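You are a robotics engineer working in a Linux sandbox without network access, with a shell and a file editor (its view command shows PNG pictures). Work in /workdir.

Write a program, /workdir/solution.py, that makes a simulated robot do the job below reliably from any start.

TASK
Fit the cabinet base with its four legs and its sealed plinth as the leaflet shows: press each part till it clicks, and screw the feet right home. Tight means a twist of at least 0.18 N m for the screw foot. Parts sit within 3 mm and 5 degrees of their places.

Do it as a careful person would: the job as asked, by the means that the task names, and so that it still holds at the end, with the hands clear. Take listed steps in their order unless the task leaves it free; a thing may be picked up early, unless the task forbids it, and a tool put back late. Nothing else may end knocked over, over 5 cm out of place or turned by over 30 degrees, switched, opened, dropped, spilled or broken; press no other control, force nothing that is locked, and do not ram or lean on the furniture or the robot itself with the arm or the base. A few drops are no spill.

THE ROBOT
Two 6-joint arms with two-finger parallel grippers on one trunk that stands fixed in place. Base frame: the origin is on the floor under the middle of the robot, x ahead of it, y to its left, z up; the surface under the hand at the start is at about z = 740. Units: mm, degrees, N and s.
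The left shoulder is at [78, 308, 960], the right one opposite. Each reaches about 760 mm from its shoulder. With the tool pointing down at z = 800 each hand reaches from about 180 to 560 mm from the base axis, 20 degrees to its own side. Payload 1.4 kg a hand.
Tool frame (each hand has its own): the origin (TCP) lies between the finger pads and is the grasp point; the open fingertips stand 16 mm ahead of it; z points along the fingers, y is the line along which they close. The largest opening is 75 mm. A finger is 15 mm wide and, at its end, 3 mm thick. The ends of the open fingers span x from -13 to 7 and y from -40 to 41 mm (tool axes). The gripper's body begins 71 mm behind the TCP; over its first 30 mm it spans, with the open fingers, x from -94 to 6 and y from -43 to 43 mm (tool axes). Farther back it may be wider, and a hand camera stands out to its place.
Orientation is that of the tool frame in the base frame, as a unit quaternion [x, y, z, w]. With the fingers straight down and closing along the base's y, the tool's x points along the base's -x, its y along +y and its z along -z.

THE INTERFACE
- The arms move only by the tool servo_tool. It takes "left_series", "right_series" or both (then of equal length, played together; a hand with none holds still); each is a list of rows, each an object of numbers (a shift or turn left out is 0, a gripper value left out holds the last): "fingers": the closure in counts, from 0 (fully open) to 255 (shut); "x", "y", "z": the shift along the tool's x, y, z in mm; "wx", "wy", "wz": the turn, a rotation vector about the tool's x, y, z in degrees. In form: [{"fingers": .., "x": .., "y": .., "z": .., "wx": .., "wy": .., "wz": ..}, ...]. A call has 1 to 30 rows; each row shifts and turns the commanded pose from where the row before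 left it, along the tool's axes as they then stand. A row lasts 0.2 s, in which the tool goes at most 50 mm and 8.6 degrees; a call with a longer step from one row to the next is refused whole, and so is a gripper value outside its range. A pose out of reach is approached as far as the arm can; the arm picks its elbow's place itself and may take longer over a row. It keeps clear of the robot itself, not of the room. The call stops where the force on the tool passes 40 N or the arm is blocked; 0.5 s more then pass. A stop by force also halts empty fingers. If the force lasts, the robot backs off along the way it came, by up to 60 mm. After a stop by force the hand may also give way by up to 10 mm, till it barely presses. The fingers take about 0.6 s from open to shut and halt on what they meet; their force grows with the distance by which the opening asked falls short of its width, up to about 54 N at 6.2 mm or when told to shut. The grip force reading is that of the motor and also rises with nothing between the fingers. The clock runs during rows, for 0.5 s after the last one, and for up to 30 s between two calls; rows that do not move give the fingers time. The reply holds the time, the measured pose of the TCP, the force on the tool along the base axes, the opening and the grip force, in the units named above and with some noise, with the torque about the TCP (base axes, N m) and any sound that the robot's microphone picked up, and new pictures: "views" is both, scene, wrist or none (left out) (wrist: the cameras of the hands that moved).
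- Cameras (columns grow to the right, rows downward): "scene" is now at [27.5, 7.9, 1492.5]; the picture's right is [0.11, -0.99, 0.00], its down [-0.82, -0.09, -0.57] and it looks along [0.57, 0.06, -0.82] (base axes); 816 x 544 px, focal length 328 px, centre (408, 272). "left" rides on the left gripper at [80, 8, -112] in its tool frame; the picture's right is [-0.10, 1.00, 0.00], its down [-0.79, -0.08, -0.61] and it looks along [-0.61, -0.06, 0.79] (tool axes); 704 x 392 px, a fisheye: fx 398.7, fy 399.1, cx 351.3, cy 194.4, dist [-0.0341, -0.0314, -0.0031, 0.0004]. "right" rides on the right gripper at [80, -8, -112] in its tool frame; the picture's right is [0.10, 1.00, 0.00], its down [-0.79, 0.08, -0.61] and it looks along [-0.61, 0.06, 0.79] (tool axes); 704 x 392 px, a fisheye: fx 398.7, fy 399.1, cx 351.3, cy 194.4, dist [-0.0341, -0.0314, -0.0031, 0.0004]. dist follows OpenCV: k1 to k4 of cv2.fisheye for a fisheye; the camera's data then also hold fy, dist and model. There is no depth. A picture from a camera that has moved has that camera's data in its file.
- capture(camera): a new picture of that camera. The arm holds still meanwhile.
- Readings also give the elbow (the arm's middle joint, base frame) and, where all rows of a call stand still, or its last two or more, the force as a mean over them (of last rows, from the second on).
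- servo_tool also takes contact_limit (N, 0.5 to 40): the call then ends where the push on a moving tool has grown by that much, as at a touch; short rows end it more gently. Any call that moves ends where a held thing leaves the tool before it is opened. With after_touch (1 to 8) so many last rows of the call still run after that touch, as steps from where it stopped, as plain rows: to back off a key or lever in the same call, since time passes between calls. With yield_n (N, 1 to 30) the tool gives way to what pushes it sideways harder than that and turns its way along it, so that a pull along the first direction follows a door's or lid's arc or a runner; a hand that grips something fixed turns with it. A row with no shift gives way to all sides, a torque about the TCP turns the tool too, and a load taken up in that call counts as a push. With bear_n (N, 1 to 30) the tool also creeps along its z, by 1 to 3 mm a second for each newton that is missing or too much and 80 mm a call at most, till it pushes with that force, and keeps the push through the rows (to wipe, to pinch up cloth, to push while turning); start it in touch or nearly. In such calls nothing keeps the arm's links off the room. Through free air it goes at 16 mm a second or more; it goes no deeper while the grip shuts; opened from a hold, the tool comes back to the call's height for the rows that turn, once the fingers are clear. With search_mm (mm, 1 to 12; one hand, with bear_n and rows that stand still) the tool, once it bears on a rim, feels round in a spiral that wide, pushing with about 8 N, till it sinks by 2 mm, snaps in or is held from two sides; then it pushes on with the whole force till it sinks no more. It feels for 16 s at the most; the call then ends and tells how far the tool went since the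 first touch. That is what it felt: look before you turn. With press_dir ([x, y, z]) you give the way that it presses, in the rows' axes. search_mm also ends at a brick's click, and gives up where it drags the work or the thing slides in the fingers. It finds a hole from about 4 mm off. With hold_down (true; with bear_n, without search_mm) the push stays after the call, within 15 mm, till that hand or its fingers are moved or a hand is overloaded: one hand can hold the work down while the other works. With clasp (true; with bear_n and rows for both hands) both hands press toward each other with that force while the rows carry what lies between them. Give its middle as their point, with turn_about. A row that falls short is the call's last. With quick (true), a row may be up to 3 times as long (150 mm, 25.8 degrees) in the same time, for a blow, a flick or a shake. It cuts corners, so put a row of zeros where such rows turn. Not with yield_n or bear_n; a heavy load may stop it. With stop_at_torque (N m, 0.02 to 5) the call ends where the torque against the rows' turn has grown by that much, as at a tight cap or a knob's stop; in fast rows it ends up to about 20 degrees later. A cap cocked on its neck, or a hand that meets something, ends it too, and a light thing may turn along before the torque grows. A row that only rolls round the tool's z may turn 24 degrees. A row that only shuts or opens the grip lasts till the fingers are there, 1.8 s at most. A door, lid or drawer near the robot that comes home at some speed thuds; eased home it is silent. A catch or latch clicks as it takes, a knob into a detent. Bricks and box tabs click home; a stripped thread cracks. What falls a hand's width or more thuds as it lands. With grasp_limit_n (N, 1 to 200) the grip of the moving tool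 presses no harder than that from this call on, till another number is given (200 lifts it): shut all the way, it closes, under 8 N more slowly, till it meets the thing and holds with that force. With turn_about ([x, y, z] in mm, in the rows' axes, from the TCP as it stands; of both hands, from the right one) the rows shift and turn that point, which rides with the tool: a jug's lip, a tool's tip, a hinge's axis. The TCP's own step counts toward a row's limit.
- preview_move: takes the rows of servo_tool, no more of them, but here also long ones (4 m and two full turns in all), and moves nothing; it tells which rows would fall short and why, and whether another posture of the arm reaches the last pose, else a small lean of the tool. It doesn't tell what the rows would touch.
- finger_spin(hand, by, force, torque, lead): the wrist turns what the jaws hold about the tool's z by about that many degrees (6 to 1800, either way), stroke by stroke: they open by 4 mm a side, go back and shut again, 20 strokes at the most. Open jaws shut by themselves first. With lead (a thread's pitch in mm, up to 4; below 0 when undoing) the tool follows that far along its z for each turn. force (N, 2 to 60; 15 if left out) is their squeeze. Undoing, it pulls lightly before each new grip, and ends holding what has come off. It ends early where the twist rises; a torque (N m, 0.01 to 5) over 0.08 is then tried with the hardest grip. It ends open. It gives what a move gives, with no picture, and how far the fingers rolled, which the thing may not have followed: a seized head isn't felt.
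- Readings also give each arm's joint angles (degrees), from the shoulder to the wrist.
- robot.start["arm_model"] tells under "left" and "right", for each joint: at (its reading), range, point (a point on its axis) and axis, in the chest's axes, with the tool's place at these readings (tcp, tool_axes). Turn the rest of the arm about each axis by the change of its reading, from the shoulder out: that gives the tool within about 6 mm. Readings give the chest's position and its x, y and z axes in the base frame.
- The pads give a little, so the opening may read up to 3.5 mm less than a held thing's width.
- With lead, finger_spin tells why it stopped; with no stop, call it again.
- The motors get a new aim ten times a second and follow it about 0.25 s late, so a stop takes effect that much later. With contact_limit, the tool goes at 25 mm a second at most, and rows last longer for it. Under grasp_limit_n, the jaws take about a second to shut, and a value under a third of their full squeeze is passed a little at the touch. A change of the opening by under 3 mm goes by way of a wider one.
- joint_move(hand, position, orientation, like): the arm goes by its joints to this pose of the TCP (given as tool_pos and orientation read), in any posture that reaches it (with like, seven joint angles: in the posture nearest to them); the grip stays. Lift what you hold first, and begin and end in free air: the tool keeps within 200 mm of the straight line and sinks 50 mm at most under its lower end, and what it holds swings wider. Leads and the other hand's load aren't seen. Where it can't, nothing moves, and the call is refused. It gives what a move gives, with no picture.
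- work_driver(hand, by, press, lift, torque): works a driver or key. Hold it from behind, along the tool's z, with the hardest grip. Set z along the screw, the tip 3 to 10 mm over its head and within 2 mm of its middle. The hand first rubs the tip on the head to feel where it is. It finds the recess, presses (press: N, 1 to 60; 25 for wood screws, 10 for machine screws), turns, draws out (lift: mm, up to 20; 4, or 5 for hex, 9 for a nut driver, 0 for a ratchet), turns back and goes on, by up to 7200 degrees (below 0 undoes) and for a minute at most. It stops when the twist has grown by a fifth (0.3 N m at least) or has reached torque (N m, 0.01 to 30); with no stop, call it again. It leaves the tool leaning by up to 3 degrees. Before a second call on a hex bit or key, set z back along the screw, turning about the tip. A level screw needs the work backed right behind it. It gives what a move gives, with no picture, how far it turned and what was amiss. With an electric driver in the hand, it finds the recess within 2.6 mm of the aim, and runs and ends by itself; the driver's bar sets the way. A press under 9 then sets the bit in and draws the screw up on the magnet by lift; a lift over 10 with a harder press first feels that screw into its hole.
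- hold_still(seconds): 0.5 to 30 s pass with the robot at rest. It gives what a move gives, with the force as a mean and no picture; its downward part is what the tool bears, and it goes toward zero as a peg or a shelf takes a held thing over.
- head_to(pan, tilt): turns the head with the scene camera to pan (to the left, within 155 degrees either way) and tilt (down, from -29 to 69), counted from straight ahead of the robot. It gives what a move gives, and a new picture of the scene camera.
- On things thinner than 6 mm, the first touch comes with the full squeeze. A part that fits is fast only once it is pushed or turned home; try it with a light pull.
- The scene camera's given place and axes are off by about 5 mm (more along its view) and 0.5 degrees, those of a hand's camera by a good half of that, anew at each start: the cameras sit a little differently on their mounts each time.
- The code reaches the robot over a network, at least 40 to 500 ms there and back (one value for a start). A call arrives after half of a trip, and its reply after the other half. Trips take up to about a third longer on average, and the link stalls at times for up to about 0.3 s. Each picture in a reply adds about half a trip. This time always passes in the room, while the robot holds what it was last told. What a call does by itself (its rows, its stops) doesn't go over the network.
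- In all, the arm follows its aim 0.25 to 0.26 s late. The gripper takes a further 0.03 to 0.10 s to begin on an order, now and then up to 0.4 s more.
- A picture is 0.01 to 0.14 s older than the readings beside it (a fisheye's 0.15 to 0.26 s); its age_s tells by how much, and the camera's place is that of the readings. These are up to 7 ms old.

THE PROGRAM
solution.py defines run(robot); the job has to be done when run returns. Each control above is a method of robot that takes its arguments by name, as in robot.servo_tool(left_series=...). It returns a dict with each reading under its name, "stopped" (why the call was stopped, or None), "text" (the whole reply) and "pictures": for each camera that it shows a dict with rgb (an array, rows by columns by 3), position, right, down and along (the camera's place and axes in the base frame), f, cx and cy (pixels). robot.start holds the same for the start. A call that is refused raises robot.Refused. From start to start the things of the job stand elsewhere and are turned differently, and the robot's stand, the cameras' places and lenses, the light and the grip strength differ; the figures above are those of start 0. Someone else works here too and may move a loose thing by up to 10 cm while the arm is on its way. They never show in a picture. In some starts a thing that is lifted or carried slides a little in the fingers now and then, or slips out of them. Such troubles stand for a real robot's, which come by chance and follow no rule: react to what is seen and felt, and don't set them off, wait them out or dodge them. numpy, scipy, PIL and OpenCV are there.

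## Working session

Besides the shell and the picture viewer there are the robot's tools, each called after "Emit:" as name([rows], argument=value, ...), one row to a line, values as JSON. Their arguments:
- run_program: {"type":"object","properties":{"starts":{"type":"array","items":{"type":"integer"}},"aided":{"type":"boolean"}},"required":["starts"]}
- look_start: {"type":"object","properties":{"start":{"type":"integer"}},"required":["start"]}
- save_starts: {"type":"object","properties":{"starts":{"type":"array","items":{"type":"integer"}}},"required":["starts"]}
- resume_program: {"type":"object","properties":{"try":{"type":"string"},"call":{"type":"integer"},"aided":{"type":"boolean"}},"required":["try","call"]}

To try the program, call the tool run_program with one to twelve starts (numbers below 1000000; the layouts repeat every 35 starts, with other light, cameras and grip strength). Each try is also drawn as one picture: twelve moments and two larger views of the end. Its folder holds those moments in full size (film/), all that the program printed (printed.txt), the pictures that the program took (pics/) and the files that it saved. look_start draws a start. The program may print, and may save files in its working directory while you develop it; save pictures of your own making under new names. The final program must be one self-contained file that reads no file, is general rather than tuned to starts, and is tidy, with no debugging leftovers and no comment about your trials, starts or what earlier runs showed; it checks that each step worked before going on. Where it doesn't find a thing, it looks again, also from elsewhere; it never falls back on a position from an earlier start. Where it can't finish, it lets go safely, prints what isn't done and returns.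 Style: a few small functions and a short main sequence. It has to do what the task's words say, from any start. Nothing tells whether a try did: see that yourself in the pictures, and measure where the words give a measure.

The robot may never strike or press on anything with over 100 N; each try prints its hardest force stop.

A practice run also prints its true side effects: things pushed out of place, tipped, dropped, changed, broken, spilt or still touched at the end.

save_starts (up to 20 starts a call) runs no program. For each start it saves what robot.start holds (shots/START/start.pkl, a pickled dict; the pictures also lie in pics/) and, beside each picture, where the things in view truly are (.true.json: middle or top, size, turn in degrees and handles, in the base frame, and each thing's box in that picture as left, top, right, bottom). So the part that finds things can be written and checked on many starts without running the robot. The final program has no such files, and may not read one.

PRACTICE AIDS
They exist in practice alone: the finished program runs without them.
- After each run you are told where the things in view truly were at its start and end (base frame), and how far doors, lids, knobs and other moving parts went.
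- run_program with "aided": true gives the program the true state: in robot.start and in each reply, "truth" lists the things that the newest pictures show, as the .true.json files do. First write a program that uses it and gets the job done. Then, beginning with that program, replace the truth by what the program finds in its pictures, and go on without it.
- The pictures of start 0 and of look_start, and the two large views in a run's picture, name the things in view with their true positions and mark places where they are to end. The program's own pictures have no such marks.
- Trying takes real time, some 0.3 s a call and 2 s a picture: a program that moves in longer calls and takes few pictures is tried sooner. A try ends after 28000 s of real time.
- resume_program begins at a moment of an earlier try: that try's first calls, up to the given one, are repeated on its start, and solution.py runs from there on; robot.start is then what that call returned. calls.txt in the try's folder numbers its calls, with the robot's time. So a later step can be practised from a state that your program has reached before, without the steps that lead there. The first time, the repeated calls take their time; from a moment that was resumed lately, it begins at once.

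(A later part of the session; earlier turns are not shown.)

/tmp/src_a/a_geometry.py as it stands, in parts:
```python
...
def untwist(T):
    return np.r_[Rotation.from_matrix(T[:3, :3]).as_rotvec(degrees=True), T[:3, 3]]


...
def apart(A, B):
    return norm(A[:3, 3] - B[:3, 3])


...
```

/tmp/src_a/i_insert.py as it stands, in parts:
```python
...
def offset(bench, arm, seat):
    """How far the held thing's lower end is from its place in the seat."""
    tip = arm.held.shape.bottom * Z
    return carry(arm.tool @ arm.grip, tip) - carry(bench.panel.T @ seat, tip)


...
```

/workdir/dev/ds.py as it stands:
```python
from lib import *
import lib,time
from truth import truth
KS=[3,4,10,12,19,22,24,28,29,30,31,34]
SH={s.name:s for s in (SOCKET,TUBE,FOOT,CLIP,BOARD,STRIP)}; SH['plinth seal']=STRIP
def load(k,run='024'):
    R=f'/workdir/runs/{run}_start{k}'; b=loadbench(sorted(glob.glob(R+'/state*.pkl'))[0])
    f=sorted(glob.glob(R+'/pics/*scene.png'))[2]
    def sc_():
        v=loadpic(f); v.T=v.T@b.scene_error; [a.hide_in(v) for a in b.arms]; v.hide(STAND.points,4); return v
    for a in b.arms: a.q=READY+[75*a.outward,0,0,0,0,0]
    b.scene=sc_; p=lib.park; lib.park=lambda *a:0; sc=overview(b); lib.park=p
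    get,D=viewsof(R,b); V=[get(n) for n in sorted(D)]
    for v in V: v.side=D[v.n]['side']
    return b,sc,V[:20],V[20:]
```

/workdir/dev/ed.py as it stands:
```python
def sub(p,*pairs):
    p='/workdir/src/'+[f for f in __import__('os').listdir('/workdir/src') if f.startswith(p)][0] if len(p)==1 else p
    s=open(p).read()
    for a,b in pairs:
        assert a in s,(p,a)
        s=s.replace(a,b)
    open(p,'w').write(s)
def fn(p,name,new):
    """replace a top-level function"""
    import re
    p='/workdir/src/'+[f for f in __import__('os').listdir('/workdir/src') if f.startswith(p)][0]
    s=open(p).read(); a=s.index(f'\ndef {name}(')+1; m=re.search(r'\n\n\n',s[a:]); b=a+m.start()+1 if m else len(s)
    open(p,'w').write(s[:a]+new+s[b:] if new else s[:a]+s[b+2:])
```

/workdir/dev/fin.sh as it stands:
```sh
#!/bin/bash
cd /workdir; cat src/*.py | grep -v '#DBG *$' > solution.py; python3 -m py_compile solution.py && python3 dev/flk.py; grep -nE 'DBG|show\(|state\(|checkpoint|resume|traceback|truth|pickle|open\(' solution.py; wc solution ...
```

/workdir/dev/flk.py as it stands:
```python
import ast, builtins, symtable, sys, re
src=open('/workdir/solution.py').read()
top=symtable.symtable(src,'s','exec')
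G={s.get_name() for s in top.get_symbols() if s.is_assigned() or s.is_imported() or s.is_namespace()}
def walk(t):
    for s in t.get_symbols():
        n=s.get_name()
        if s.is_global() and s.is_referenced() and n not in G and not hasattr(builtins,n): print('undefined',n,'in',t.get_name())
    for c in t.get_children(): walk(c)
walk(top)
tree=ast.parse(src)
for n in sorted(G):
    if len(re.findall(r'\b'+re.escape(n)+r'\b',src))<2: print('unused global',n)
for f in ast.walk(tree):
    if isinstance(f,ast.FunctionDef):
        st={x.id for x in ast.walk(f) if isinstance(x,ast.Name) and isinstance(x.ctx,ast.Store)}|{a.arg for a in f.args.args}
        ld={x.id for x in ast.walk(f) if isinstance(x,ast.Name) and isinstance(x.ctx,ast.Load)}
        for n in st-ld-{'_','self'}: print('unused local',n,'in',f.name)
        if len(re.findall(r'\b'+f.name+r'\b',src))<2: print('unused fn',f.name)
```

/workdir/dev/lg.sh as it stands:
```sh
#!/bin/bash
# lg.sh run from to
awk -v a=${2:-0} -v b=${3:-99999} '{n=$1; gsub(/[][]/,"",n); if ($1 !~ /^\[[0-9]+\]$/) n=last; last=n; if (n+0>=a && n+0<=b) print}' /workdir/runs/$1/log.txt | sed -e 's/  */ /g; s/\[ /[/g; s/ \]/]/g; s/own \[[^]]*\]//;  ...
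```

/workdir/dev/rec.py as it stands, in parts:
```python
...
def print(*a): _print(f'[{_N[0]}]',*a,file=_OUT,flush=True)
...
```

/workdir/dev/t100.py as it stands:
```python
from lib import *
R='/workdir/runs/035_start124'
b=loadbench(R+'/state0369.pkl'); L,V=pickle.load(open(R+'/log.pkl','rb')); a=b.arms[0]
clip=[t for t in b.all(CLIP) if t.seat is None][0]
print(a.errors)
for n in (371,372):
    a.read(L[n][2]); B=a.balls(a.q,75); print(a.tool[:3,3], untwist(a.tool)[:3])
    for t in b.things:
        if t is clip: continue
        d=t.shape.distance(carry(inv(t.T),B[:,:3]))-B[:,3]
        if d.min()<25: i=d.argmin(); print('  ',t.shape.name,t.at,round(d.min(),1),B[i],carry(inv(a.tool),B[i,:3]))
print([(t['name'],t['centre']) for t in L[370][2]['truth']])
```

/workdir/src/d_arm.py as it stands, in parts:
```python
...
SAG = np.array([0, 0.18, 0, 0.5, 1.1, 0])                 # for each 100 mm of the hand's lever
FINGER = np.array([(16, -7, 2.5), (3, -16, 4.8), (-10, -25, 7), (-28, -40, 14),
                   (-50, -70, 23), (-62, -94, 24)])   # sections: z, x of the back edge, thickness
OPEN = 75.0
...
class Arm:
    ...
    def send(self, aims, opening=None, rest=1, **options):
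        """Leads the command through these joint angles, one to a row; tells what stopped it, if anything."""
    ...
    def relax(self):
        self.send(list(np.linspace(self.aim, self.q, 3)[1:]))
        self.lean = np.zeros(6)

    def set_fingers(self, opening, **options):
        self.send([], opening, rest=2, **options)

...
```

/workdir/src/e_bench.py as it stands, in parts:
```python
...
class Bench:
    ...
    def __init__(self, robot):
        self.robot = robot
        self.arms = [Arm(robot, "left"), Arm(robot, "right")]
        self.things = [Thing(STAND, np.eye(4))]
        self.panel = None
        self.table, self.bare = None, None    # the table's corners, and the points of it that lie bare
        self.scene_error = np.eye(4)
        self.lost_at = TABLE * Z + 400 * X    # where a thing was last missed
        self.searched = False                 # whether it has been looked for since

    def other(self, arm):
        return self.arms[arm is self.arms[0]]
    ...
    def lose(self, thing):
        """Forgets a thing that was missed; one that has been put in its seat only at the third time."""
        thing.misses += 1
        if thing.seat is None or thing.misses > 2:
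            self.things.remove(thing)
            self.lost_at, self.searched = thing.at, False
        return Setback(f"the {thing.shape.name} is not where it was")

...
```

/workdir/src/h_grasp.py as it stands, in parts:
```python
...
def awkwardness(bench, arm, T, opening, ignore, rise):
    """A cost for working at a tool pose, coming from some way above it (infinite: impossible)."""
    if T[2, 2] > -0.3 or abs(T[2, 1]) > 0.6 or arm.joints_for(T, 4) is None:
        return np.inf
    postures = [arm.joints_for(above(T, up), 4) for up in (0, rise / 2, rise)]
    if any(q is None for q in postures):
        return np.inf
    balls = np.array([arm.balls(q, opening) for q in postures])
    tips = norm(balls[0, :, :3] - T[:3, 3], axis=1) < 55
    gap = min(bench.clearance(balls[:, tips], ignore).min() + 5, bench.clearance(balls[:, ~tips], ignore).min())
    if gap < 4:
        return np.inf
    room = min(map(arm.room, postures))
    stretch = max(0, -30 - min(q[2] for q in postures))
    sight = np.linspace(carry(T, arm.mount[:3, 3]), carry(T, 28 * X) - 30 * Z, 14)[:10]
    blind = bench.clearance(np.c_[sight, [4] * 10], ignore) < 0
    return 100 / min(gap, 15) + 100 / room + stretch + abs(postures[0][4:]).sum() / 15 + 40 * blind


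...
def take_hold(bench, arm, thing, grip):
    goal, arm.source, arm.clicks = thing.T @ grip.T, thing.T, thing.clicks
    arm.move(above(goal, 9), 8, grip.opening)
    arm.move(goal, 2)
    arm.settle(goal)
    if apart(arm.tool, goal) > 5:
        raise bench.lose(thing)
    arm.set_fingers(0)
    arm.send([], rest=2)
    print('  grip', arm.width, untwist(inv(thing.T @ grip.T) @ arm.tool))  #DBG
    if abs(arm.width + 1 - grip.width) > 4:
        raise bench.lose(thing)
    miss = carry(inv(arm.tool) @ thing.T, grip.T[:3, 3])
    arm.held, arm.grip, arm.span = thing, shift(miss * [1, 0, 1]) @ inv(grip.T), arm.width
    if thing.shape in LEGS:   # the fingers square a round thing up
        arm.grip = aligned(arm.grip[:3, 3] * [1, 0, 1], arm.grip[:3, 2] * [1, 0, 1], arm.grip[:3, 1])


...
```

```bash
cd /workdir; sed -n '/^def resting(/,$p' src/g_survey.py; cat src/k_plinth.py
```

```text
def resting(bench, thing):
    """Lifts a thing that seems to lie in the table or, with what is too wide for the holes, in a tray."""
    points = thing.shape.points
    wide = carry(thing.T, points[norm(points[:, :2], axis=1) > 17])
    depths = [-TRAY.distance(carry(inv(tray.T), wide)).min() - tilt(thing.T) / 2.5
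              for tray in bench.all(TRAY) if tilt(thing.T) < 10]
    return Thing(thing.shape, shift(max(0, TABLE - carry(thing.T, points)[:, 2].min() - 0.5, *depths) * Z) @ thing.T)


def lacking(bench, shape):
    return WANTED[shape] - sum(thing.shape is shape for thing in bench.things)


def name_parts(bench, scene, views, points, enough):
    """Adds the small parts that the views show near these points, the upright and clear ones first."""
    for kinds, stances, least in ((LEGS, SPINS[:1], 0.62), ([CLIP], SPINS, 0.6), (LEGS, SPINS[:1], 0.58),
                                  (LEGS, LEANS, enough), ([CLIP], TIPPED, enough + 0.1)):
        def vacant(point, room):
            return all(norm(thing.at - point) > room for thing in bench.things if thing.shape.rings)

        shapes = [shape for shape in kinds if lacking(bench, shape)]
        places = [point for point in (shapes and spots(bench, [scene, *views], COLOURS[shapes[0]], 0.33))
                  if vacant(point, 38) and norm(points - point, axis=1).min() < 55]
        found = [identify(bench, views, point, shapes, stances)
                 for point in places[:4 + sum(lacking(bench, shape) for shape in shapes)]]
        for support, thing in sorted(found, key=lambda item: -item[0]):
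            if thing: print('part', thing.shape.name, round(support, 2), thing.at, round(tilt(thing.T)), support > least)  #DBG
            if support > least and lacking(bench, thing.shape) and vacant(thing.at, 25):
                bench.things.append(resting(bench, thing))


def suspects(bench, views, least, unseen):
    colours = {colour: 0 for shape, colour in COLOURS.items() if lacking(bench, shape)}
    return [point for colour in colours for point in spots(bench, views, colour, least, unseen)]


def search(bench, scene, views, points, enough):
    """Adds near views of some points, and of the long parts if they are lacking; notes what these show."""
    long = [Thing(shape, find_long(bench, scene, shape)) for shape in (BOARD, STRIP) if lacking(bench, shape)]
    bench.things += long
    points = [end for thing in long for end in ends_of(thing)] + points()
    for arm in bench.arms:
        views += look_over(bench, arm, [point for point in points if point[1] * arm.outward > 0])
    for thing in long:
        refine_long(bench, scene, views, thing)
    if points:
        name_parts(bench, scene, views, np.array(points), enough)


def survey(bench):
    """Looks for the parts whose places are not known, in likely places first and then in hidden ones."""
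    scene, views = overview(bench), []
    search(bench, scene, views, lambda: suspects(bench, [scene], 0.55, 0.3), 0.57)
    search(bench, scene, views, lambda: suspects(bench, [scene], 0.36, 0.3), 0.49)
    hidden = sorted(suspects(bench, [scene, *views], 0.33, 1), key=lambda point: norm(point - bench.lost_at))
    for k in range(0, len(hidden), 12):
        if any(lacking(bench, shape) for shape in COLOURS):
            search(bench, scene, views, lambda: hidden[k:k + 12], 0.43)


def missing(bench, scene):
    """The loose parts that a scene picture ought to show and does not."""
    def gone(thing):
        points = carry(thing.T, 0.7 * thing.shape.points)
        return (scene.sees(points).all() and sample(COLOURS[thing.shape](bench, scene), scene.project(points)).mean() < 0.2
                and unscreened(scene.T[:3, 3], points, bench.around(thing)).mean() > 0.6)

    return [thing for thing in bench.all(*COLOURS) if thing.seat is None and gone(thing)]


def panel_moved(bench, scene):
    """The panel's pose in a scene picture, if that is not where it is thought to be."""
    poses = [level(T, TABLE + 18) for T in (bench.panel.T, find_panel(scene)) if T is not None]
    seen = best_fit(fit([scene], PANEL, T, (0.3, 0.3, 2, 3, 3, 1), (3, 2), bench.all(BOARD, *LEGS)) for T in poses)
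    moved = seen.support > 0.55 and abs(carry(seen.T, HOLES) - carry(bench.panel.T, HOLES)).max() > 5
    if moved: print('panel moved', seen.support, untwist(inv(bench.panel.T) @ seen.T))  #DBG
    return [seen.T] if moved else []


def take_stock(bench, shape):
    """Checks that the panel and the loose parts are where they were, and finds those that are not.
    What seems amiss while the arms are in the way is looked at again without them."""
    scene = bench.scene()
    if panel_moved(bench, scene) or missing(bench, scene):
        scene = overview(bench)
        for T in panel_moved(bench, scene):
            bench.move_panel(T)
        for thing in missing(bench, scene):
            print('gone', thing.shape.name, thing.at)  #DBG
            bench.lose(thing)
    none_left = all(thing.home for thing in bench.all(shape))
    if none_left and bench.searched and shape in LEGS:   # one may have been taken for another kind
        bench.things = [thing for thing in bench.things if thing.seat is not None or thing.shape not in LEGS]
    if none_left or not bench.searched:
        survey(bench)
        bench.searched = True


# ---------------------------------------------------------------- the board and its strip

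# The way of the strip's lower corner as it is hooked on: how far it lies past the board's end,
# beside the board and above its top; then how far the strip slopes and rolls towards that corner.
HOOKING = [(10, 8, 6, 5, 6), (10, 8, -7, 5, 6), (10, -18, -7, 5, 8), (10, -3, -10, 2, 0)]


def overhang(bench, arm, place):
    """How far the held long part lies from a place on the panel: lengthwise and crosswise."""
    return (inv(bench.panel.T) @ arm.tool @ arm.grip - place)[:2, 3]


def ease_to(bench, arm, place, axis):
    """Slides the held part to a place, with as little force along one of the panel's axes as that takes."""
    start, clicks = overhang(bench, arm, place), arm.clicks
    goal, way = arm.reach(shift(-bench.panel.T[:3, :2] @ start) @ arm.tool), -np.sign(start[axis])
    for force in np.arange(0, 6, 0.4):
        arm.follow([goal], load=arm.lead_for(goal, arm.grip[:3, 3], force * way * bench.panel.T[:3, axis] - 2 * Z))
        state(bench, arm, place, f'ease {axis} {force:.1f}')  #DBG
        if overhang(bench, arm, place)[axis] * way > -0.4 or arm.clicks > clicks:
            return


def centre(bench, arm, seat):
    """Brings the board, by itself or by its strip, to the middle of the play that the clips leave it;
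    by the strip it is also set upright."""
    for _ in range(5):
        arm.relax()
        check_grip(bench, arm, look_at_work(bench, arm))
        state(bench, arm, seat, 'centre')  #DBG
        along, across = abs(overhang(bench, arm, seat))
        if across > 2.4 and arm.clicks > 0:
            ease_to(bench, arm, seat, 1)
            push(bench, arm, seat, 8)
        elif along > 0.9:
            ease_to(bench, arm, seat, 0)
        else:
            return


def hooking(bench, arm, seat, end, side):
    """The tool's poses for hooking the held strip on by one of its corners, if there is room for them."""
    corner, other = np.array([160 * end, 0, STRIP.bottom]), bench.other(arm)
    poses = [bench.panel.T @ seat @ shift(corner + (along * end, across * side, DEPTH[STRIP] + up))
             @ turn(Y * slope * end) @ turn(-X * roll * side) @ shift(-corner) @ inv(arm.grip)
             for along, across, up, slope, roll in HOOKING]
    for q in map(arm.joints_for, poses):
        if q is None or gap_between(arm.balls(q, arm.width), other.balls(other.q, other.width)) < 8:
            return []
    return poses


def hook_on(bench, arm, seat):
    """Lowers a corner of the held strip beside the board and draws it against the board's face and then
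    against its end, so that the board itself lines the strip up; presses until it clicks."""
    near = 1 if inv(arm.grip)[0, 3] > 0 else -1
    for end, side in [(near, 1), (-near, 1), (near, 1), (near, -1), (-near, -1)] * 2:
        poses = hooking(bench, arm, seat, end, side)
        print('  hook', end, side, bool(poses), inv(arm.grip)[:3, 3])  #DBG
        if not poses:
            continue
        arm.hop(poses[0])
        for T in poses[1:]:
            arm.move(T, 2, load=0)
            state(bench, arm, seat, 'hooking')  #DBG
        for past in (0.5, 2, 3.5, 5, 7):
            place = seat @ shift(-past * end * X)
            ease_to(bench, arm, place, 0)
            push(bench, arm, place, 8 + past)
            if arm.clicks > 0:
                return
        arm.relax()
        arm.move(shift(20 * Z) @ arm.tool, 4)
        check_grip(bench, arm, look_at_work(bench, arm))
    raise Setback("the sealing strip does not snap on")
```

```bash
cd /workdir; W=170 dev/lg.sh 035_start112 515 570; cat src/i_insert.py
```

```text
[517] panel 0.78 234 [0.1 -0.1 -0. -0.1 0.2 0.2]
[518] foot [0.8 -0.6 0.4] 1141 49.6 ([([472, 19, 843], 13, 0)], [([427, -96], -90.0)])
[519] wind 163 0.05 0 1.0 [-3. 0.1 2.2]
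[523] panel 0.78 233 [-0. 0. 0. 0.5 -0.4 0.1]
[524] foot [-0.8 -1.1 0.6] 1304 49.9 ([([472, 19, 841], -149, 0)], [([427, -96], -90.0)])
[525] wind 36 0.08 0 0.9 [2.9 -0.6 3.6]
[526] wind 47 0.08 0 0.8 [-0.8 1.3 1.5]
[527] wind 58 0.08 0 1.1 [3.4 -2.2 3.1]
[528] wind 69 0.05 0 0.8 [3. -2.1 4.8]
[529] wind 81 0.14 0 1.1 [3.1 -3.1 3.4]
[530] wind 90 0.26 6 1.9 [3.5 -3.8 3.4]
[531] wind 95 0.29 11 2.1 [-0.2 -1.1 1.8]
[532] wind 99 0.33 15 2.5 [-2.4 0.1 -1.9]
[533] wind 102 0.38 18 2.7 [-1.9 0.1 1.2]
[534] wind 103 0.37 19 2.6 [-3.3 -1. -2.1]
[535] wind 104 0.35 20 2.5 [-1.9 -2.7 -0.1]
[536] wind 106 0.59 22 3.6 [-2.2 -1.6 -0.8]
[541] == t 1192.4 cpu 158 home 11
[541] choose screw foot [[38, 38, 40], [42, 42, 44], [300, 60, 58]] [3, 3, 1] [14, 22, 17] (0, 1, 2)
[541] plan screw foot right [115. 45.] pitch 30 [-4.5 0. 20.8] 51
[545] pick screw foot right [629. -269. 758.5] 0 0.8 [0.1 -0.5 -0. -0.3 -0.2 -0.9]
[549] grip 49.6 [0.1 -0.2 0.3 0.3 -1.4 0.4]
[551] inhand 0.76 [0.3 0.2 0.5 0.1 -0.1 0.2] 49.6
[553] panel 0.92 215 [-0.1 0.2 -0. -0.5 -1.6 -0.2]
[553] inhand 0.79 [0.1 0. -0.1 0. 0. -0.] 49.6
[554] poised [0.6 -2.3 1.8] rot [-0.5 0.2 -0.] F [0.4 -0.4 -0.1] [([473, -213, 867], 18, 1)]
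[556] panel 0.85 214 [0. -0. 0.1 0. -0.4 0.3]
[556] inhand 0.72 [-0.1 0. 0.2 0. 0. -0.] 49.6
[556] poised [0.2 0.3 0.1] rot [0. 0. 0.3] F [0.8 0. 1.] [([473, -211, 866], 18, 0)]
[557] dip 0 [-0.7 -0.3 19.2] rot [0. 0. 0.2] F [-1.9 0.1 4.] 
[558] bear 0 [-1.1 -0.4 18.7] rot [0.1 0.1 0.3] F [-2. 0.2 6.3] 
[559] turned [-1. -0.3 18.6] rot [0.1 -0.3 80.3] F [-3.1 -1.7 2.2] 
[561] pulled [-0.6 -0.4 19.3] rot [0.2 -0.3 80.1] F [0.1 -0.9 -5.1] [([471, -211, 859], -22, 0)]
[566] == t 1247.2 cpu 163 home 11
[566] stroke right 220.0 180.0
[568] panel 0.86 237 [0.2 -0.1 -0.2 0.1 1.1 0.1]
[570] foot [-0.4 0.6 -0.5] 0 49.9 ([([472, -211, 859], -22, 0)], [([427, -96], -90.0)])
# ---------------------------------------------------------------- putting a part in its seat

PLINTH = [93.3 * Y]
SEATS = {shape: [shift(place + height * Z) for place in places] for shape, height, places in (   # in the leaflet's order
    (SOCKET, 6.5, HOLES), (TUBE, 45, HOLES), (CLIP, 36, HOLES[:2]), (FOOT, 82, HOLES),
    (BOARD, 46, PLINTH), (STRIP, 91, PLINTH))}
DEPTH = {SOCKET: 11, TUBE: 17, CLIP: 55.5, FOOT: 21.5, BOARD: 13.5, STRIP: 8}   # how far a part goes in
FIRST_TURN = 40   # how far a foot is turned to start its thread


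def offset(bench, arm, seat):
    """How far the held thing's lower end is from its place in the seat."""
    tip = arm.held.shape.bottom * Z
    return carry(arm.tool @ arm.grip, tip) - carry(bench.panel.T @ seat, tip)


def landmarks(bench, arm, view, screens):
    """What a view shows of the panel and of the leg nearest to a hand, or of all legs once they are
    finished, as one shape."""
    hole = min(carry(bench.panel.T, HOLES), key=lambda hole: norm(hole - arm.tool[:3, 3]))
    parts = [part for part in bench.all(*LEGS) if part.home]
    if len(parts) < sum(len(SEATS[shape]) for shape in LEGS):
        parts = [part for part in parts if norm(part.at - hole) < 60]
    edges = [seen_edges(view, part.shape, bench.panel.T @ part.seat, set(screens) - {part})[::step]
             for part, step in [(bench.panel, 1), *product(parts, [1 + len(parts) // 4])]]
    return Shape("landmarks", boxes=PANEL.boxes, step=99, marks=moved_edges(np.vstack(edges), inv(bench.panel.T)))


def panel_in(bench, arm, view):
    """The panel's pose as a view of an arm's work has it; a view that shows little of it may leave it as it is."""
    if arm.held:
        arm.held.T = arm.tool @ arm.grip
    screens = [thing for thing in bench.around(bench.panel) if thing.shape not in (TRAY, LEAFLET)]
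    found = fit([view], landmarks(bench, arm, view, screens), bench.panel.T, (0.3, 0.3, 0.5, 3, 3, 1),
                (12, 8, 5, 3, 2), prior=level(bench.panel.T, TABLE + 18))
    show('t', view, [(landmarks(bench, arm, view, screens), found.T)]); print('  panel', round(found.support, 2), found.count, untwist(inv(bench.panel.T) @ found.T))  #DBG
    if found.support > 0.42:
        return found.T
    if found.count > 70:
        raise Setback("the panel is not where it was")
    return bench.panel.T


def look_at_work(bench, arm):
    """The views of a working hand and of one that watches it, brought into register on the panel."""
    views = [arm.look()]
    bench.move_panel(panel_in(bench, arm, views[0]))
    if bench.other(arm).watching:
        views.append(arm.hide_in(bench.other(arm).look()))
        views[1].T = bench.panel.T @ inv(panel_in(bench, arm, views[1])) @ views[1].T
    return views


def post_watcher(bench, arm, thing, goal):
    """Takes the other hand, if it can, to where it best sees what a hand on its way to a goal sees worst:
    how far along that hand's line of sight a thing is from the panel."""
    watcher, screens = bench.other(arm), bench.around(thing)
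    blank, frame = watcher.look(), aligned(thing.at, Z, arm.tool[:3, 1])

    def merit(q):
        view = copy(blank)
        view.T, view.free = watcher.camera_at(q), cv2.erode(blank.free, np.ones((25, 25)))
        sets = seen_edges(arm.hide_in(view), thing.shape, thing.T, screens), seen_edges(view, PANEL, bench.panel.T, [thing])
        shown, panel = ((edge_slopes(view, edges, frame)[:, 3] ** 2).sum() for edges in sets)
        return min(shown, 200) * min(panel, 50) * min(len(sets[1]), 100)

    points = [thing.at - 20 * Z] if thing.shape.rings else carry(thing.T, np.outer((-130, 0, 130), X))
    planned = [arm.joints_for(above(goal, up)) for up in (0, 40)]
    postures = [q for point in points
                for q in vantages(bench, watcher, point, (230, 300, 380), 35, range(-40, 41, 20), planned)]
    for q in sorted(postures, key=merit)[:-9:-1]:
        with suppress(Setback):
            print('watch', len(postures), q, round(merit(q)), carry(inv(thing.T), watcher.camera_at(q)[:3, 3]))  #DBG
            travel(bench, watcher, q, OPEN)
            watcher.watching = True
            return


def cramped(arm, T):
    """Whether the command for a hard press from a tool pose would lie in the robot's stand."""
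    q = arm.reach(T)
    balls = arm.balls(q + arm.lead_for(q, 30 * Z, -12 * Z), 40)
    return (STAND.distance(balls[:, :3]) - balls[:, 3]).min() < -4


def ways_into(bench, thing, seat, holds=None, rise=0):
    """The ways to hold a thing in a seat; the hand's camera has to look down on a tube or a clip."""
    shape, rise = thing.shape, max(rise, DEPTH[thing.shape] + 25)
    ways = ways_to_hold(bench, thing, bench.panel.T @ seat, rise, holds, FIRST_TURN * (shape is FOOT))
    return {(arm, grip): (cost + 40 * (shape in (SOCKET, TUBE) and cramped(arm, T @ grip.T)), T)
            for (arm, grip), (cost, T) in ways.items() if (T @ grip.T)[2, 0] > {TUBE: -0.8, CLIP: -0.9}.get(shape, -1)}


def hover(bench, arm, seat):
    """Brings the held thing above its seat; gives the handiest of the seat's equivalent poses."""
    thing, hold = arm.held, (arm, Grip(inv(arm.grip), arm.width, 0))
    ways = ways_into(bench, thing, seat, [hold])
    if not ways:
        raise Setback(f"the {thing.shape.name} sits badly in the fingers")
    place, height = ways[hold][1], DEPTH[thing.shape] + 25
    goal = arm.joints_for(shift(height * Z) @ place @ shift(15 * Y * (thing.shape is BOARD)) @ inv(arm.grip), 1)
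    travel(bench, arm, arm.reach(above(place @ inv(arm.grip), height)) if goal is None else goal)
    seat, thing.T = inv(bench.panel.T) @ place, arm.tool @ arm.grip
    if not thing.shape.rings and not bench.other(arm).watching:
        post_watcher(bench, arm, thing, place @ inv(arm.grip))
    check_grip(bench, arm, look_at_work(bench, arm))
    return seat


def misfit(bench, arm, seat):
    """How far sideways of their places the held thing's ends are."""
    shape = arm.held.shape
    ends = [shape.bottom * Z] if shape.rings else [115 * X, -115 * X]
    return norm((carry(arm.tool @ arm.grip, ends) - carry(bench.panel.T @ seat, ends))[:, :2], axis=1).max()


def poise(bench, arm, place):
    """Brings the held thing by sight to a pose in the panel's frame."""
    for _ in range(5):
        arm.hop(bench.panel.T @ place @ inv(arm.grip))
        if misfit(bench, arm, place) < 1.2:
            check_grip(bench, arm, look_at_work(bench, arm))
        state(bench, arm, place, 'poised')  #DBG
        if misfit(bench, arm, place) < 0.9:
            return


def enter(bench, arm, seat):
    """Dips the held thing into the seat's mouth, trying round about it until it slips in."""
    shape, depth, clicks = arm.held.shape, DEPTH[arm.held.shape], arm.clicks
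    for k in range(12):
        poised = shift((depth + 4) * Z + carry(turn(Z * 137.5 * k), np.sqrt(max(k - 1, 0)) * X)) @ seat
        poise(bench, arm, poised)
        arm.move(shift(-(9 + offset(bench, arm, poised)[2]) * Z) @ arm.tool, 1.5, load=0)
        state(bench, arm, seat, f'dip {k}')  #DBG
        arm.send([arm.aim + arm.lead_for(arm.q, carry(arm.grip, shape.bottom * Z), -3 * Z)])
        state(bench, arm, seat, f'bear {k}')  #DBG
        *aside, height = offset(bench, arm, seat)
        sunk = height < depth - 4 and norm(aside) < (4 if shape.rings else 7)
        if thread_takes(bench, arm) if shape is FOOT else arm.clicks > clicks or sunk:
            return
        arm.relax()
        if k == 0 and not bench.other(arm).watching:
            post_watcher(bench, arm, arm.held, bench.panel.T @ seat @ inv(arm.grip))
    raise Setback(f"the {shape.name} does not go in")


def push(bench, arm, seat, force):
    """Bears down on the held thing with a force, following it down."""
    height = max(offset(bench, arm, seat)[2] - 3, 0)
    q = arm.reach(shift(height * Z) @ bench.panel.T @ seat @ inv(arm.grip))
    arm.send([q + arm.lead_for(q, carry(arm.grip, arm.held.shape.bottom * Z), -force * Z)] * 2)
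    state(bench, arm, seat, f'push {force}')  #DBG


def press_home(bench, arm, seat, clicks):
    """Presses harder and harder until there are more than so many clicks, or the thing is at its stop."""
    if offset(bench, arm, seat)[2] > 12:
        arm.move(shift(5 * Z) @ bench.panel.T @ seat @ inv(arm.grip), 5, load=0)
    for force in range(4, 13 if arm.held.shape in (CLIP, BOARD) else 29, 4):
        if arm.clicks <= clicks:
            push(bench, arm, seat, force)
    return arm.clicks > clicks


def looks_home(bench, arm, thing):
    """Sees where a thing is in its seat, and whether that is right home."""
    views, shape, screens = look_at_work(bench, arm), thing.shape, bench.around(thing)
    home, fits = bench.panel.T @ thing.seat, []
    moves = [shift(up * Z + aside) for up in np.arange(-1, DEPTH[shape] + 2)
             for aside in ([0] if shape.rings or len(views) == 1 else disc(8, 2))]
    spread = (0.3, 0.3, 5, 0.5, 0.5, 4) if shape.rings else (1, 1, 0.5, len(views), len(views), 3)
    for angle in range(-180, 180, 6) if shape is CLIP else [0]:
        for _, T in likeliest(views, shape, home @ turn(Z * angle), moves, 2, 1, screens):
            fits.append((fit(views, shape, T, spread, (5, 3, 2), screens), 1 if angle else 1.06))
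    found = max(fits, key=lambda item: (item[0].support - 0.3) * item[0].count * item[1])[0]
    [show(f'f{k}', v, [(shape, found.T)]) for k, v in enumerate(views)]; print('  inspect', shape.name, round(found.support, 2), found.count, untwist(inv(home) @ found.T), tr(shape, home[:3, 3]))  #DBG
    if found.support < 0.33:
        if len(views) > 1 and thing.clicks < 1:
            raise bench.lose(thing)
        thing.T = home
        return thing.clicks > 0
    thing.T, (_, slope, yaw, along, across, height) = found.T, untwist(inv(home) @ found.T)
    if shape.rings:
        return height < 2.2 and abs(yaw) * (shape is CLIP) < 2
    down = thing.clicks > 0 if shape is STRIP else height + 2 * abs(slope) < 3.5
    return down and abs(across) < 3.2 and (abs(along) < 2 or len(views) == 1)
```

```bash
cd /workdir; sed -n 515,560p runs/035_start112/log.txt | sed -e 's/  */ /g; s/\[ /[/g' | cut -c1-200
```

```text
[880] plan sealing strip left [0. 93.3] pitch 30 [-84.5 0. 12.8] 20
[882] pick sealing strip left [546. 317.1 750.1] 0 0.61 [0. 0.1 -0.1 -1.2 -0.1 -0.4]
[887] grip 19.2 [-0.1 0.1 -0. -0.8 0.8 -0.2]
[891] watch 169 [28.5 13.1 16.4 33.5 -31.6 -40.7] 462662 [158.9 -169. 150.9]
[893] panel 0.63 332 [-0. -0.1 0.4 4. 6. 1.6]
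[894] panel 0.67 177 [-0.1 0.1 -0.2 -4.1 -6.5 -0.5]
[894] inhand 0.62 [0.1 -0.2 0.2 2.6 0.4 0.4] 19.2
[894] hook -1 1 False [-86.5 -0.1 13.2]
[894] hook 1 1 False [-86.5 -0.1 13.2]
[894] hook -1 1 False [-86.5 -0.1 13.2]
[894] hook -1 -1 True [-86.5 -0.1 13.2]
[896] hooking [-6.5 9.7 20.5] rot [6.4 -5. 0.3] F [1.1 0. 2.3] 
[897] hooking [4.4 10.9 20.6] rot [5.3 -4.4 0.5] F [-5.9 1.3 2.1] 
[898] hooking [5.9 9.1 15. ] rot [1. -2.4 0.2] F [-4.1 2.4 0.6] 
[899] ease 0 0.0 [3.6 6. 10.3] rot [1.6 -0.5 0.6] F [2.7 -0.8 0.9] 
[900] ease 0 0.4 [0.7 5.4 10. ] rot [1.1 -0.6 0.6] F [-2. 1.2 -0.5] 
[901] ease 0 0.8 [0.8 5.1 10.6] rot [1.2 -0.8 0.6] F [2.7 0.1 1.4] 
[902] ease 0 1.2 [0.1 4.4 11.5] rot [0.9 -1.1 0.6] F [1.3 -0.4 0. ] 
[903] ease 0 1.6 [-0.1 3.1 11.7] rot [0.9 -1.2 0.6] F [-0.5 1.4 1.8] 
[904] ease 0 2.0 [-0.4 2.4 12.7] rot [1. -1.5 0.4] F [3.2 -0.3 3.3] 
[905] ease 0 2.4 [-1.4 1.4 13. ] rot [0.9 -1.7 0.3] F [0. 0.8 0.9] 
[906] ease 0 2.8 [0.3 -3.6 14.9] rot [1.3 -2.5 -0. ] F [-2.5 1.9 0.3] 
[907] push 8.5 [-4.3 10.5 -3.6] rot [-1.2 2.4 0.3] F [-4.6 2.3 3.5] 
[908] ease 0 0.0 [10.5 -1. 17.8] rot [1.7 0.7 0.3] F [-5.5 5.5 3.3] 
[909] push 10 [-3.4 6.7 -4.5] rot [-1.4 2.7 0.2] F [5.1 -3.5 8.1] 
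[910] ease 0 0.0 [18.2 -4.7 27.8] rot [3.2 0.2 0.3] F [-3. 3. 6.7] 
[911] push 11.5 [-1.9 7.8 -4.6] rot [-1.3 3.5 0. ] F [4.7 -3.3 8.1] 
[912] ease 0 0.0 [17.6 -2.6 25.3] rot [3.5 1. 0.3] F [-18.6 13.4 8. ] 
[913] push 13 [-1.8 9.2 -4.7] rot [-0.8 3.8 0.1] F [4.7 -3.7 11.4] 
[914] ease 0 0.0 [16.6 -0.9 22.4] rot [3.5 1.7 0.3] F [-10.7 8.6 8.8] 
[915] push 15 [-3.1 11.6 -8.3] rot [-0.8 4.5 0.1] F [3.6 -3.2 14.2] 
[917] >> ['stopped in row 7 (left hand): the force on the tool passed its limit at 40 N (the readings are from after the stop); the commanded pose is now the measured one'] stopped in row 7 (left hand
[917] Setback: the left arm was stopped in row 7 (left hand): the force on the tool passed its limit at 40 N (the readings are from after the stop); the commanded pose is now the measured one
[917] 8 ['run', 'work', 'fit_next', 'put_in', 'insert', 'hook_on', 'move', 'follow']
[931] panel moved 0.9571920441913088 [0.1 0.1 -0.2 -4.1 -6. -1.5]
[932] panel moved 0.9580416886802088 [0.1 0.1 -0.2 -4.1 -6. -1.5]
[933] == t 2074.7 cpu 197 home 15
[933] choose sealing strip [[133.0]] [35] [47] (0,)
[933] plan sealing strip right [0. 93.3] pitch 30 [-84.5 0. 12.8] 20
[936] pick sealing strip right [466.1 174.5 773. ] 0 0.6 [-0. 0. -0.5 -1.1 -0.4 -0.5]
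[940] grip 19.2 [0.1 -0.2 0.2 -1. -1.2 -0.6]
[943] watch 150 [-46.2 16.2 12.3 22. 23.7 49.4] 451506 [239.3 132.5 150. ]
[946] panel 0.72 302 [0. -0.1 -0.1 0.7 -0.5 -0. ]
[947] panel 0.71 225 [-0.1 0.1 0.1 -0.6 0.2 -0.1]
[947] inhand 0.63 [-0.1 0.3 -0. -0.4 -0.4 -0.3] 19.2
[947] hook -1 1 True [-83.6 0.3 13.6]
```

```bash
cd /workdir; for f in runs/03[0-9]_start*/log.txt; do echo -n "$(dirname $f | cut -c6-): "; awk '/ hook /{h=1} /centre/{h=0} h&&/ push /{printf "%s%s %s %s %s| ", $3,$4,$5,$6,$7} h&&/snap/{printf "SNAP "} END{print ""}' <(sed -e 's/  */ /g; s/\[ /[/g; s/ \]/]/g; s/rot.*//' $f) | cut -c1-260; done
```

```text
030_start38: 
030_start45: SNAP 8.5[-1.3 0.9 -0.4] | 
030_start57: SNAP 8.5[-1.4 4.4 -2.2] | 
030_start64: SNAP 8.5[-1.6 2.7 -2.3] | 
030_start66: 
030_start67: SNAP 8.5[-0.4 2. -0.9] | 
030_start68: SNAP 8.5[0.1 2.6 -0.5] | 
030_start69: SNAP 8.5[-0.5 1.8 -2.1] | 
030_start84: SNAP 8.5[-0.5 3.9 -2.5] | 
030_start86: SNAP 8.5[0.1 3.9 -2.] | 
030_start87: SNAP 8.5[-1.1 3.3 -1.] | 
030_start94: SNAP 8.5[-1. 2.1 -1.3] | 
031_start101: 8.5[-3.2 5.6 0.5] | SNAP 10[-3.8 3.4 -3.8] | 
031_start35: SNAP 8.5[-2.8 1.2 -1.6] | 
031_start36: SNAP 8.5[-0.5 2.2 -0.2] | 
031_start39: 
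031_start41: SNAP 8.5[-1.7 4.6 -1.6] | 
031_start44: SNAP 8.5[0.4 2.2 -0.8] | 
031_start47: SNAP 8.5[-1.6 2.9 -1.2] | 
031_start48: SNAP 8.5[-1.3 -2.2 -4.] | 
031_start54: SNAP 8.5[0.4 3. -2.5] | 
031_start60: SNAP 8.5[-1.8 0.4 -0.8] | 
031_start63: 8.5[-2.6 -1.1 3.7] | 10[-2.1 -1.6 3.1] | 11.5[-1.9 -1.6 2.4] | SNAP 13[-3.5 -1.1 -1.8] | 
031_start73: 8.5[3.9 1.2 1.4] | SNAP 10[5.8 0.1 0.4] | 
033_start112: 
034_start112: 
035_start112: 8.5[-4.3 10.5 -3.6] | 10[-3.4 6.7 -4.5] | 11.5[-1.9 7.8 -4.6] | 13[-1.8 9.2 -4.7] | 15[-3.1 11.6 -8.3] | SNAP 8.5[-0.9 -2.4 -1.2] | 
035_start115: SNAP 8.5[-1.2 1.7 -0.6] | 
035_start117: SNAP 8.5[-2. 3.2 -1.8] | 
035_start118: 8.5[-3.5 -2.6 -1.] | SNAP 10[-1.8 -4.5 -4.4] | 
035_start119: SNAP 8.5[-1.3 3. -1.5] | 
035_start120: 8.5[-1.8 2.5 2.8] | SNAP 10[-0.7 3.8 -1.6] | 
035_start121: SNAP 8.5[0.6 4.3 -1.8] | 
035_start122: SNAP 8.5[1.3 3.3 -0.1] | 
035_start123: SNAP 8.5[0.5 1.3 -0.7] | 
035_start124: 
035_start125: SNAP 8.5[-0.8 3.1 -0.8] | 
035_start126: SNAP 8.5[0.6 5.4 -2.5] | 
```

```bash
cd /workdir/dev; cp -r ../src /tmp/src_b; python3 - <<'E'
from ed import *
sub('d',("""FINGER = np.array([(16, -7, 2.5), (3, -16, 4.8), (-10, -25, 7), (-28, -40, 14),
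                   (-50, -70, 23), (-62, -94, 24)])""","""FINGER = np.array([(16, -7, 2.5), (3, -16, 4.8), (-10, -25, 7), (-28, -40, 14),
                   (-50, -70, 23), (-53, -94, 24)])"""))
sub('e',("""        self.searched = False                 # whether it has been looked for since
""","""        self.searched = False                 # whether it has been looked for since
        self.failed_grasps = []               # the tool poses at which a hand did not get hold
"""))
sub('h',("""    return 100 / min(gap, 15) + 100 / room + stretch + abs(postures[0][4:]).sum() / 15 + 40 * blind
""","""    failures = sum(abs(untwist(inv(T) @ failed)).max() < 17 for failed in bench.failed_grasps)
    return 100 / min(gap, 15) + 100 / room + stretch + abs(postures[0][4:]).sum() / 15 + 40 * blind + 15 * failures
"""),
("""    if apart(arm.tool, goal) > 5:
        raise bench.lose(thing)
    arm.set_fingers(0)
    arm.send([], rest=2)
    print('  grip', arm.width, untwist(inv(thing.T @ grip.T) @ arm.tool))  #DBG
    if abs(arm.width + 1 - grip.width) > 4:
        raise bench.lose(thing)
""","""    arrived = apart(arm.tool, goal) < 5
    if arrived:
        arm.set_fingers(0)
        arm.send([], rest=2)
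    print('  grip', arm.width, untwist(inv(thing.T @ grip.T) @ arm.tool))  #DBG
    if not arrived or abs(arm.width + 1 - grip.width) > 4:
        bench.failed_grasps.append(goal)
        raise bench.lose(thing)
"""))
sub('k',("""            if arm.clicks > 0:
                return
        arm.relax()
""","""            if arm.clicks > 0:
                return
            if offset(bench, arm, seat)[2] < -2.5:   # it has slid down beside the board
                break
        arm.relax()
"""))
E
diff -r /tmp/src_b ../src | head -60; python3 t100.py | sed -n 5,12p; for k in 3 5; do timeout 500 python3 dry.py $k 8 | tail -4; done; cat ../src/j_screw.py
```

```text
diff -r /tmp/src_b/d_arm.py ../src/d_arm.py
12c12
<                    (-50, -70, 23), (-62, -94, 24)])   # sections: z, x of the back edge, thickness
---
>                    (-50, -70, 23), (-53, -94, 24)])   # sections: z, x of the back edge, thickness
diff -r /tmp/src_b/e_bench.py ../src/e_bench.py
19a20
>         self.failed_grasps = []               # the tool poses at which a hand did not get hold
diff -r /tmp/src_b/h_grasp.py ../src/h_grasp.py
59c59,60
<     return 100 / min(gap, 15) + 100 / room + stretch + abs(postures[0][4:]).sum() / 15 + 40 * blind
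---
>     failures = sum(abs(untwist(inv(T) @ failed)).max() < 17 for failed in bench.failed_grasps)
>     return 100 / min(gap, 15) + 100 / room + stretch + abs(postures[0][4:]).sum() / 15 + 40 * blind + 15 * failures
130,133c131,134
<     if apart(arm.tool, goal) > 5:
<         raise bench.lose(thing)
<     arm.set_fingers(0)
<     arm.send([], rest=2)
---
>     arrived = apart(arm.tool, goal) < 5
>     if arrived:
>         arm.set_fingers(0)
>         arm.send([], rest=2)
135c136,137
<     if abs(arm.width + 1 - grip.width) > 4:
---
>     if not arrived or abs(arm.width + 1 - grip.width) > 4:
>         bench.failed_grasps.append(goal)
diff -r /tmp/src_b/k_plinth.py ../src/k_plinth.py
71a72,73
>             if offset(bench, arm, seat)[2] < -2.5:   # it has slid down beside the board
>                 break
[449.24 234.22 791.24] [-103.96 -146.84    0.19]
   tray [396.72 271.63 765.  ] 10.4 [485.17 254.21 775.44   0.  ] [ 6.92 40.57 15.7 ]
   leg tube [444.07 121.63 802.48] 4.0 [445.66 134.22 844.77   0.  ] [-93.14 -36.74 -53.42]
[450.94 235.6  788.87] [103.99 146.09  -1.41]
   tray [396.72 271.63 765.  ] 7.8 [487.01 255.11 772.82   0.  ] [ 6.92 40.57 15.67]
   leg tube [444.07 121.63 802.48] 3.5 [446.68 136.63 844.26   0.  ] [-93.14 -36.74 -53.44]
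[('cabinet base panel', [389.0, 13.0, 749.0]), ('plinth clip', [449.0, 241.0, 773.0]), ('plinth clip', [437.0, -104.0, 794.0]), ('plinth board', [453.0, -456.0, 792.0]), ('leg socket', [295.0, 133.0, 765.0]), ('leg tube', [440.0, 126.0, 803.0]), ('screw foot', [614.0, 330.0, 759.0]), ('leg socket', [429.0, -104.0, 765.0]), ('leg tube', [284.0, -97.0, 803.0]), ('screw foot', [403.0, -303.0, 762.0]), ('leg socket', [440.0, 126.0, 765.0]), ('leg tube', [295.0, 133.0, 803.0]), ('screw foot', [599.0, 235.0, 759.0]), ('leg socket', [284.0, -97.0, 765.0]), ('leg tube', [429.0, -104.0, 803.0]), ('screw foot', [644.0, -287.0, 759.0])]
9 ['run', 'work', 'fit_next', 'put_in', 'pick_up', 'approach', 'park', 'travel', 'route']
watch 79 [ 14.59 -21.28  44.47  24.39  28.21 -84.54] 451963 [259.91 -58.46 133.47]
The legs and the plinth are fitted.
567 calls 1401.4 s
# ---------------------------------------------------------------- screwing a foot home

LEAD = 5.0      # mm a turn
THREAD = 1400   # how far a started foot turns until it is home
TIGHT = 0.42    # N m as read, which leaves the 0.18 asked for a wide margin for the joints' friction


def spin(arm, T, grip, angle, step, lead=0.0):
    """As much as can be reached of the path that turns a grip clockwise about a pose's axis."""
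    path = []
    for turned in np.linspace(0, angle, int(abs(angle) / step) + 2)[1:]:
        q = arm.joints_for(T @ twist([0, 0, -turned, 0, 0, -turned * lead / 360]) @ grip, 1)
        if q is None:
            break
        path.append(q)
    return path


def resists_pull(bench, arm):
    """Tries the held foot with a light pull."""
    start, foot, clicks = arm.tool, arm.tool @ arm.grip, arm.clicks
    arm.relax()
    for lift in range(3, 12, 2):
        arm.follow(arm.line(arm.tool, shift(lift * Z) @ start, 2) or [], load=0)
        state(bench, arm, arm.held.seat, 'pulled')  #DBG
        if arm.clicks < clicks:   # the pull has drawn the tube out of its socket's catch
            if not press_home(bench, arm, inv(bench.panel.T) @ foot, arm.clicks):
                tube = min(bench.all(TUBE), key=lambda tube: apart(tube.T, foot))
                tube.home, tube.clicks = False, 0
            return True
        if arm.tool[2, 3] > start[2, 3] + 2.2:
            return False
        if arm.force[2] < -4.5:
            break
    return True


def thread_takes(bench, arm):
    """Gives the held foot a first turn; tells whether its thread has taken."""
    foot = shift(-1 * Z) @ arm.tool @ arm.grip
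    arm.follow(spin(arm, foot, inv(arm.grip), FIRST_TURN, 6, LEAD), load=arm.lead_for(arm.q, PINCH, -3 * Z))
    state(bench, arm, arm.held.seat, 'turned')  #DBG
    return resists_pull(bench, arm)


def longest_stroke(bench, foot):
    """The arm and the grip (in the seat's frame) that can turn a foot furthest, and how far."""
    strokes, home = [], bench.panel.T @ foot.seat
    for arm, grip in product(bench.arms, grips_at(13 * Z, 51, range(-15, 61, 15))):
        tools = [turn(-Z * angle) @ grip.T for angle in range(0, 360, 10)]
        free = [awkwardness(bench, arm, home @ tool, 70, [foot], 40) < 70 for tool in tools]
        strokes += [(arm, tool, 10 * (2 * free + [False])[k:].index(False) - 10 - grip.cost) for k, tool in enumerate(tools)]
    arm, tool, angle = max(strokes, key=lambda stroke: stroke[2] + CHANCE.uniform(0, 12 + 80 * foot.misses))
    if angle < 20:
        raise Setback("there is no room to turn a foot")
    return arm, tool, angle


def wind(arm, path, free):
    """Turns the gripped foot along a path of single degrees, briskly while it is known to run free
    and then feeling its way; gives the angle turned and whether the foot bears the twist."""
    turned, step, stiff = 0, max(free, 2), 0
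    while turned < len(path) - 1:
        goal = min(turned + step, len(path) - 1)
        stopped = arm.follow(path[goal:turned:-8][::-1], load=arm.lead_for(path[goal], PINCH, -3 * Z), stop_at_torque=0.6)
        if stopped:
            turned, step, stiff = int(np.argmin(norm(np.array(path) - arm.q, axis=1))), 2, stiff + 27
            if "torque" not in stopped:
                break
        else:
            turned, stiff = goal, stiff + min(step, 6) * (arm.torque[2] > 0.25)
            step = int(np.clip(35 * (TIGHT - arm.torque[2]), 1, min(step + 2, 12)))
        print('    wind', turned, arm.torque[2], stiff, (arm.aim - arm.q)[5].round(1), arm.force)  #DBG
        if stiff > 32 or stiff and arm.torque[2] > TIGHT:
            return turned, True
    return turned, False


def screw_home(bench, foot):
    """Screws a started foot in, stroke by stroke, until it is down and tight; one that turns
    on and on has missed its thread and is started anew."""
    arm, tool, stroke = longest_stroke(bench, foot)
    print('stroke', arm.side, stroke, tilt(tool))  #DBG
    park(bench, bench.other(arm))
    travel(bench, arm, arm.reach(above(bench.panel.T @ foot.seat @ tool, 40)), 70)
    while not foot.home:
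        look_at_work(bench, arm)
        foot.T = shift(max(THREAD - foot.turned, 0) * LEAD / 360 * Z) @ bench.panel.T @ foot.seat
        arm.settle(foot.T @ tool)
        if apart(arm.tool, foot.T @ tool) < 8:
            arm.set_fingers(0)
        print('  foot', untwist(inv(foot.T @ tool) @ arm.tool)[3:], foot.turned, arm.width, tr(FOOT, foot.at))  #DBG
        if abs(arm.width - 50) > 5:
            raise bench.lose(foot)
        if foot.turned > THREAD + 500:
            arm.held, arm.grip, arm.span, foot.turned = foot, inv(tool), arm.width, 0
            withdraw(arm, 35)
            return insert(bench, arm, foot.seat)
        turned, tight = wind(arm, [arm.q] + spin(arm, foot.T, tool, stroke, 1, LEAD), THREAD - 60 - foot.turned)
        foot.turned += turned
        arm.relax()
        arm.set_fingers(70)
        if tight and foot.turned < THREAD - 150:
            raise Setback("a foot is stiff before it is home")
        if not tight and turned < 5:
            raise Setback("a foot cannot be turned this way")
        if not tight:
            arm.follow(spin(arm, foot.T @ twist([0, 0, -turned, 0, 0, -turned * LEAD / 360]), tool, -turned, 8))
        foot.home = tight
    withdraw(arm)

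Traceback (most recent call last):
  File "/workdir/dev/dry.py", line 4, in <module>
    k=int(sys.argv[1]); b,sc,C,V=load(k); b.things=[mkthing(sh[n],T,False) for n,T in pickle.load(open(f'/tmp/things{k}.pkl','rb'))]; b.panel=b.all(PANEL)[0]
                                 ~~~~^^^
  File "/workdir/dev/ds.py", line 7, in load
    R=f'/workdir/runs/{run}_start{k}'; b=loadbench(sorted(glob.glob(R+'/state*.pkl'))[0])
                                                   ~~~~~~~~~~~~~~~~~~~~~~~~~~~~~~~~~~^^^
IndexError: list index out of range
```

```bash
cd /workdir/dev; python3 - <<'E'
from ed import *
sub('d',("""                   (-50, -70, 23), (-53, -94, 24)])""","""                   (-50, -70, 23), (-53, -94, 24), (-62, -94, 24)])"""))
E
timeout 500 python3 dry.py 3 8 | tail -2; cd ..; dev/fin.sh; cp solution.py /tmp/final_c.py; rm -rf /tmp/src_c; cp -r src /tmp/src_c; wc solution.py; grep -n "DBG\|print(" solution.py
```

```text
The legs and the plinth are fitted.
567 calls 1401.4 s
  2177  14214 105697 solution.py
0
  2177  14214 105697 solution.py
2171:            print("Setback:", setback)
2177:    print(f"Not done: {left}" if left else "The legs and the plinth are fitted.")
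```

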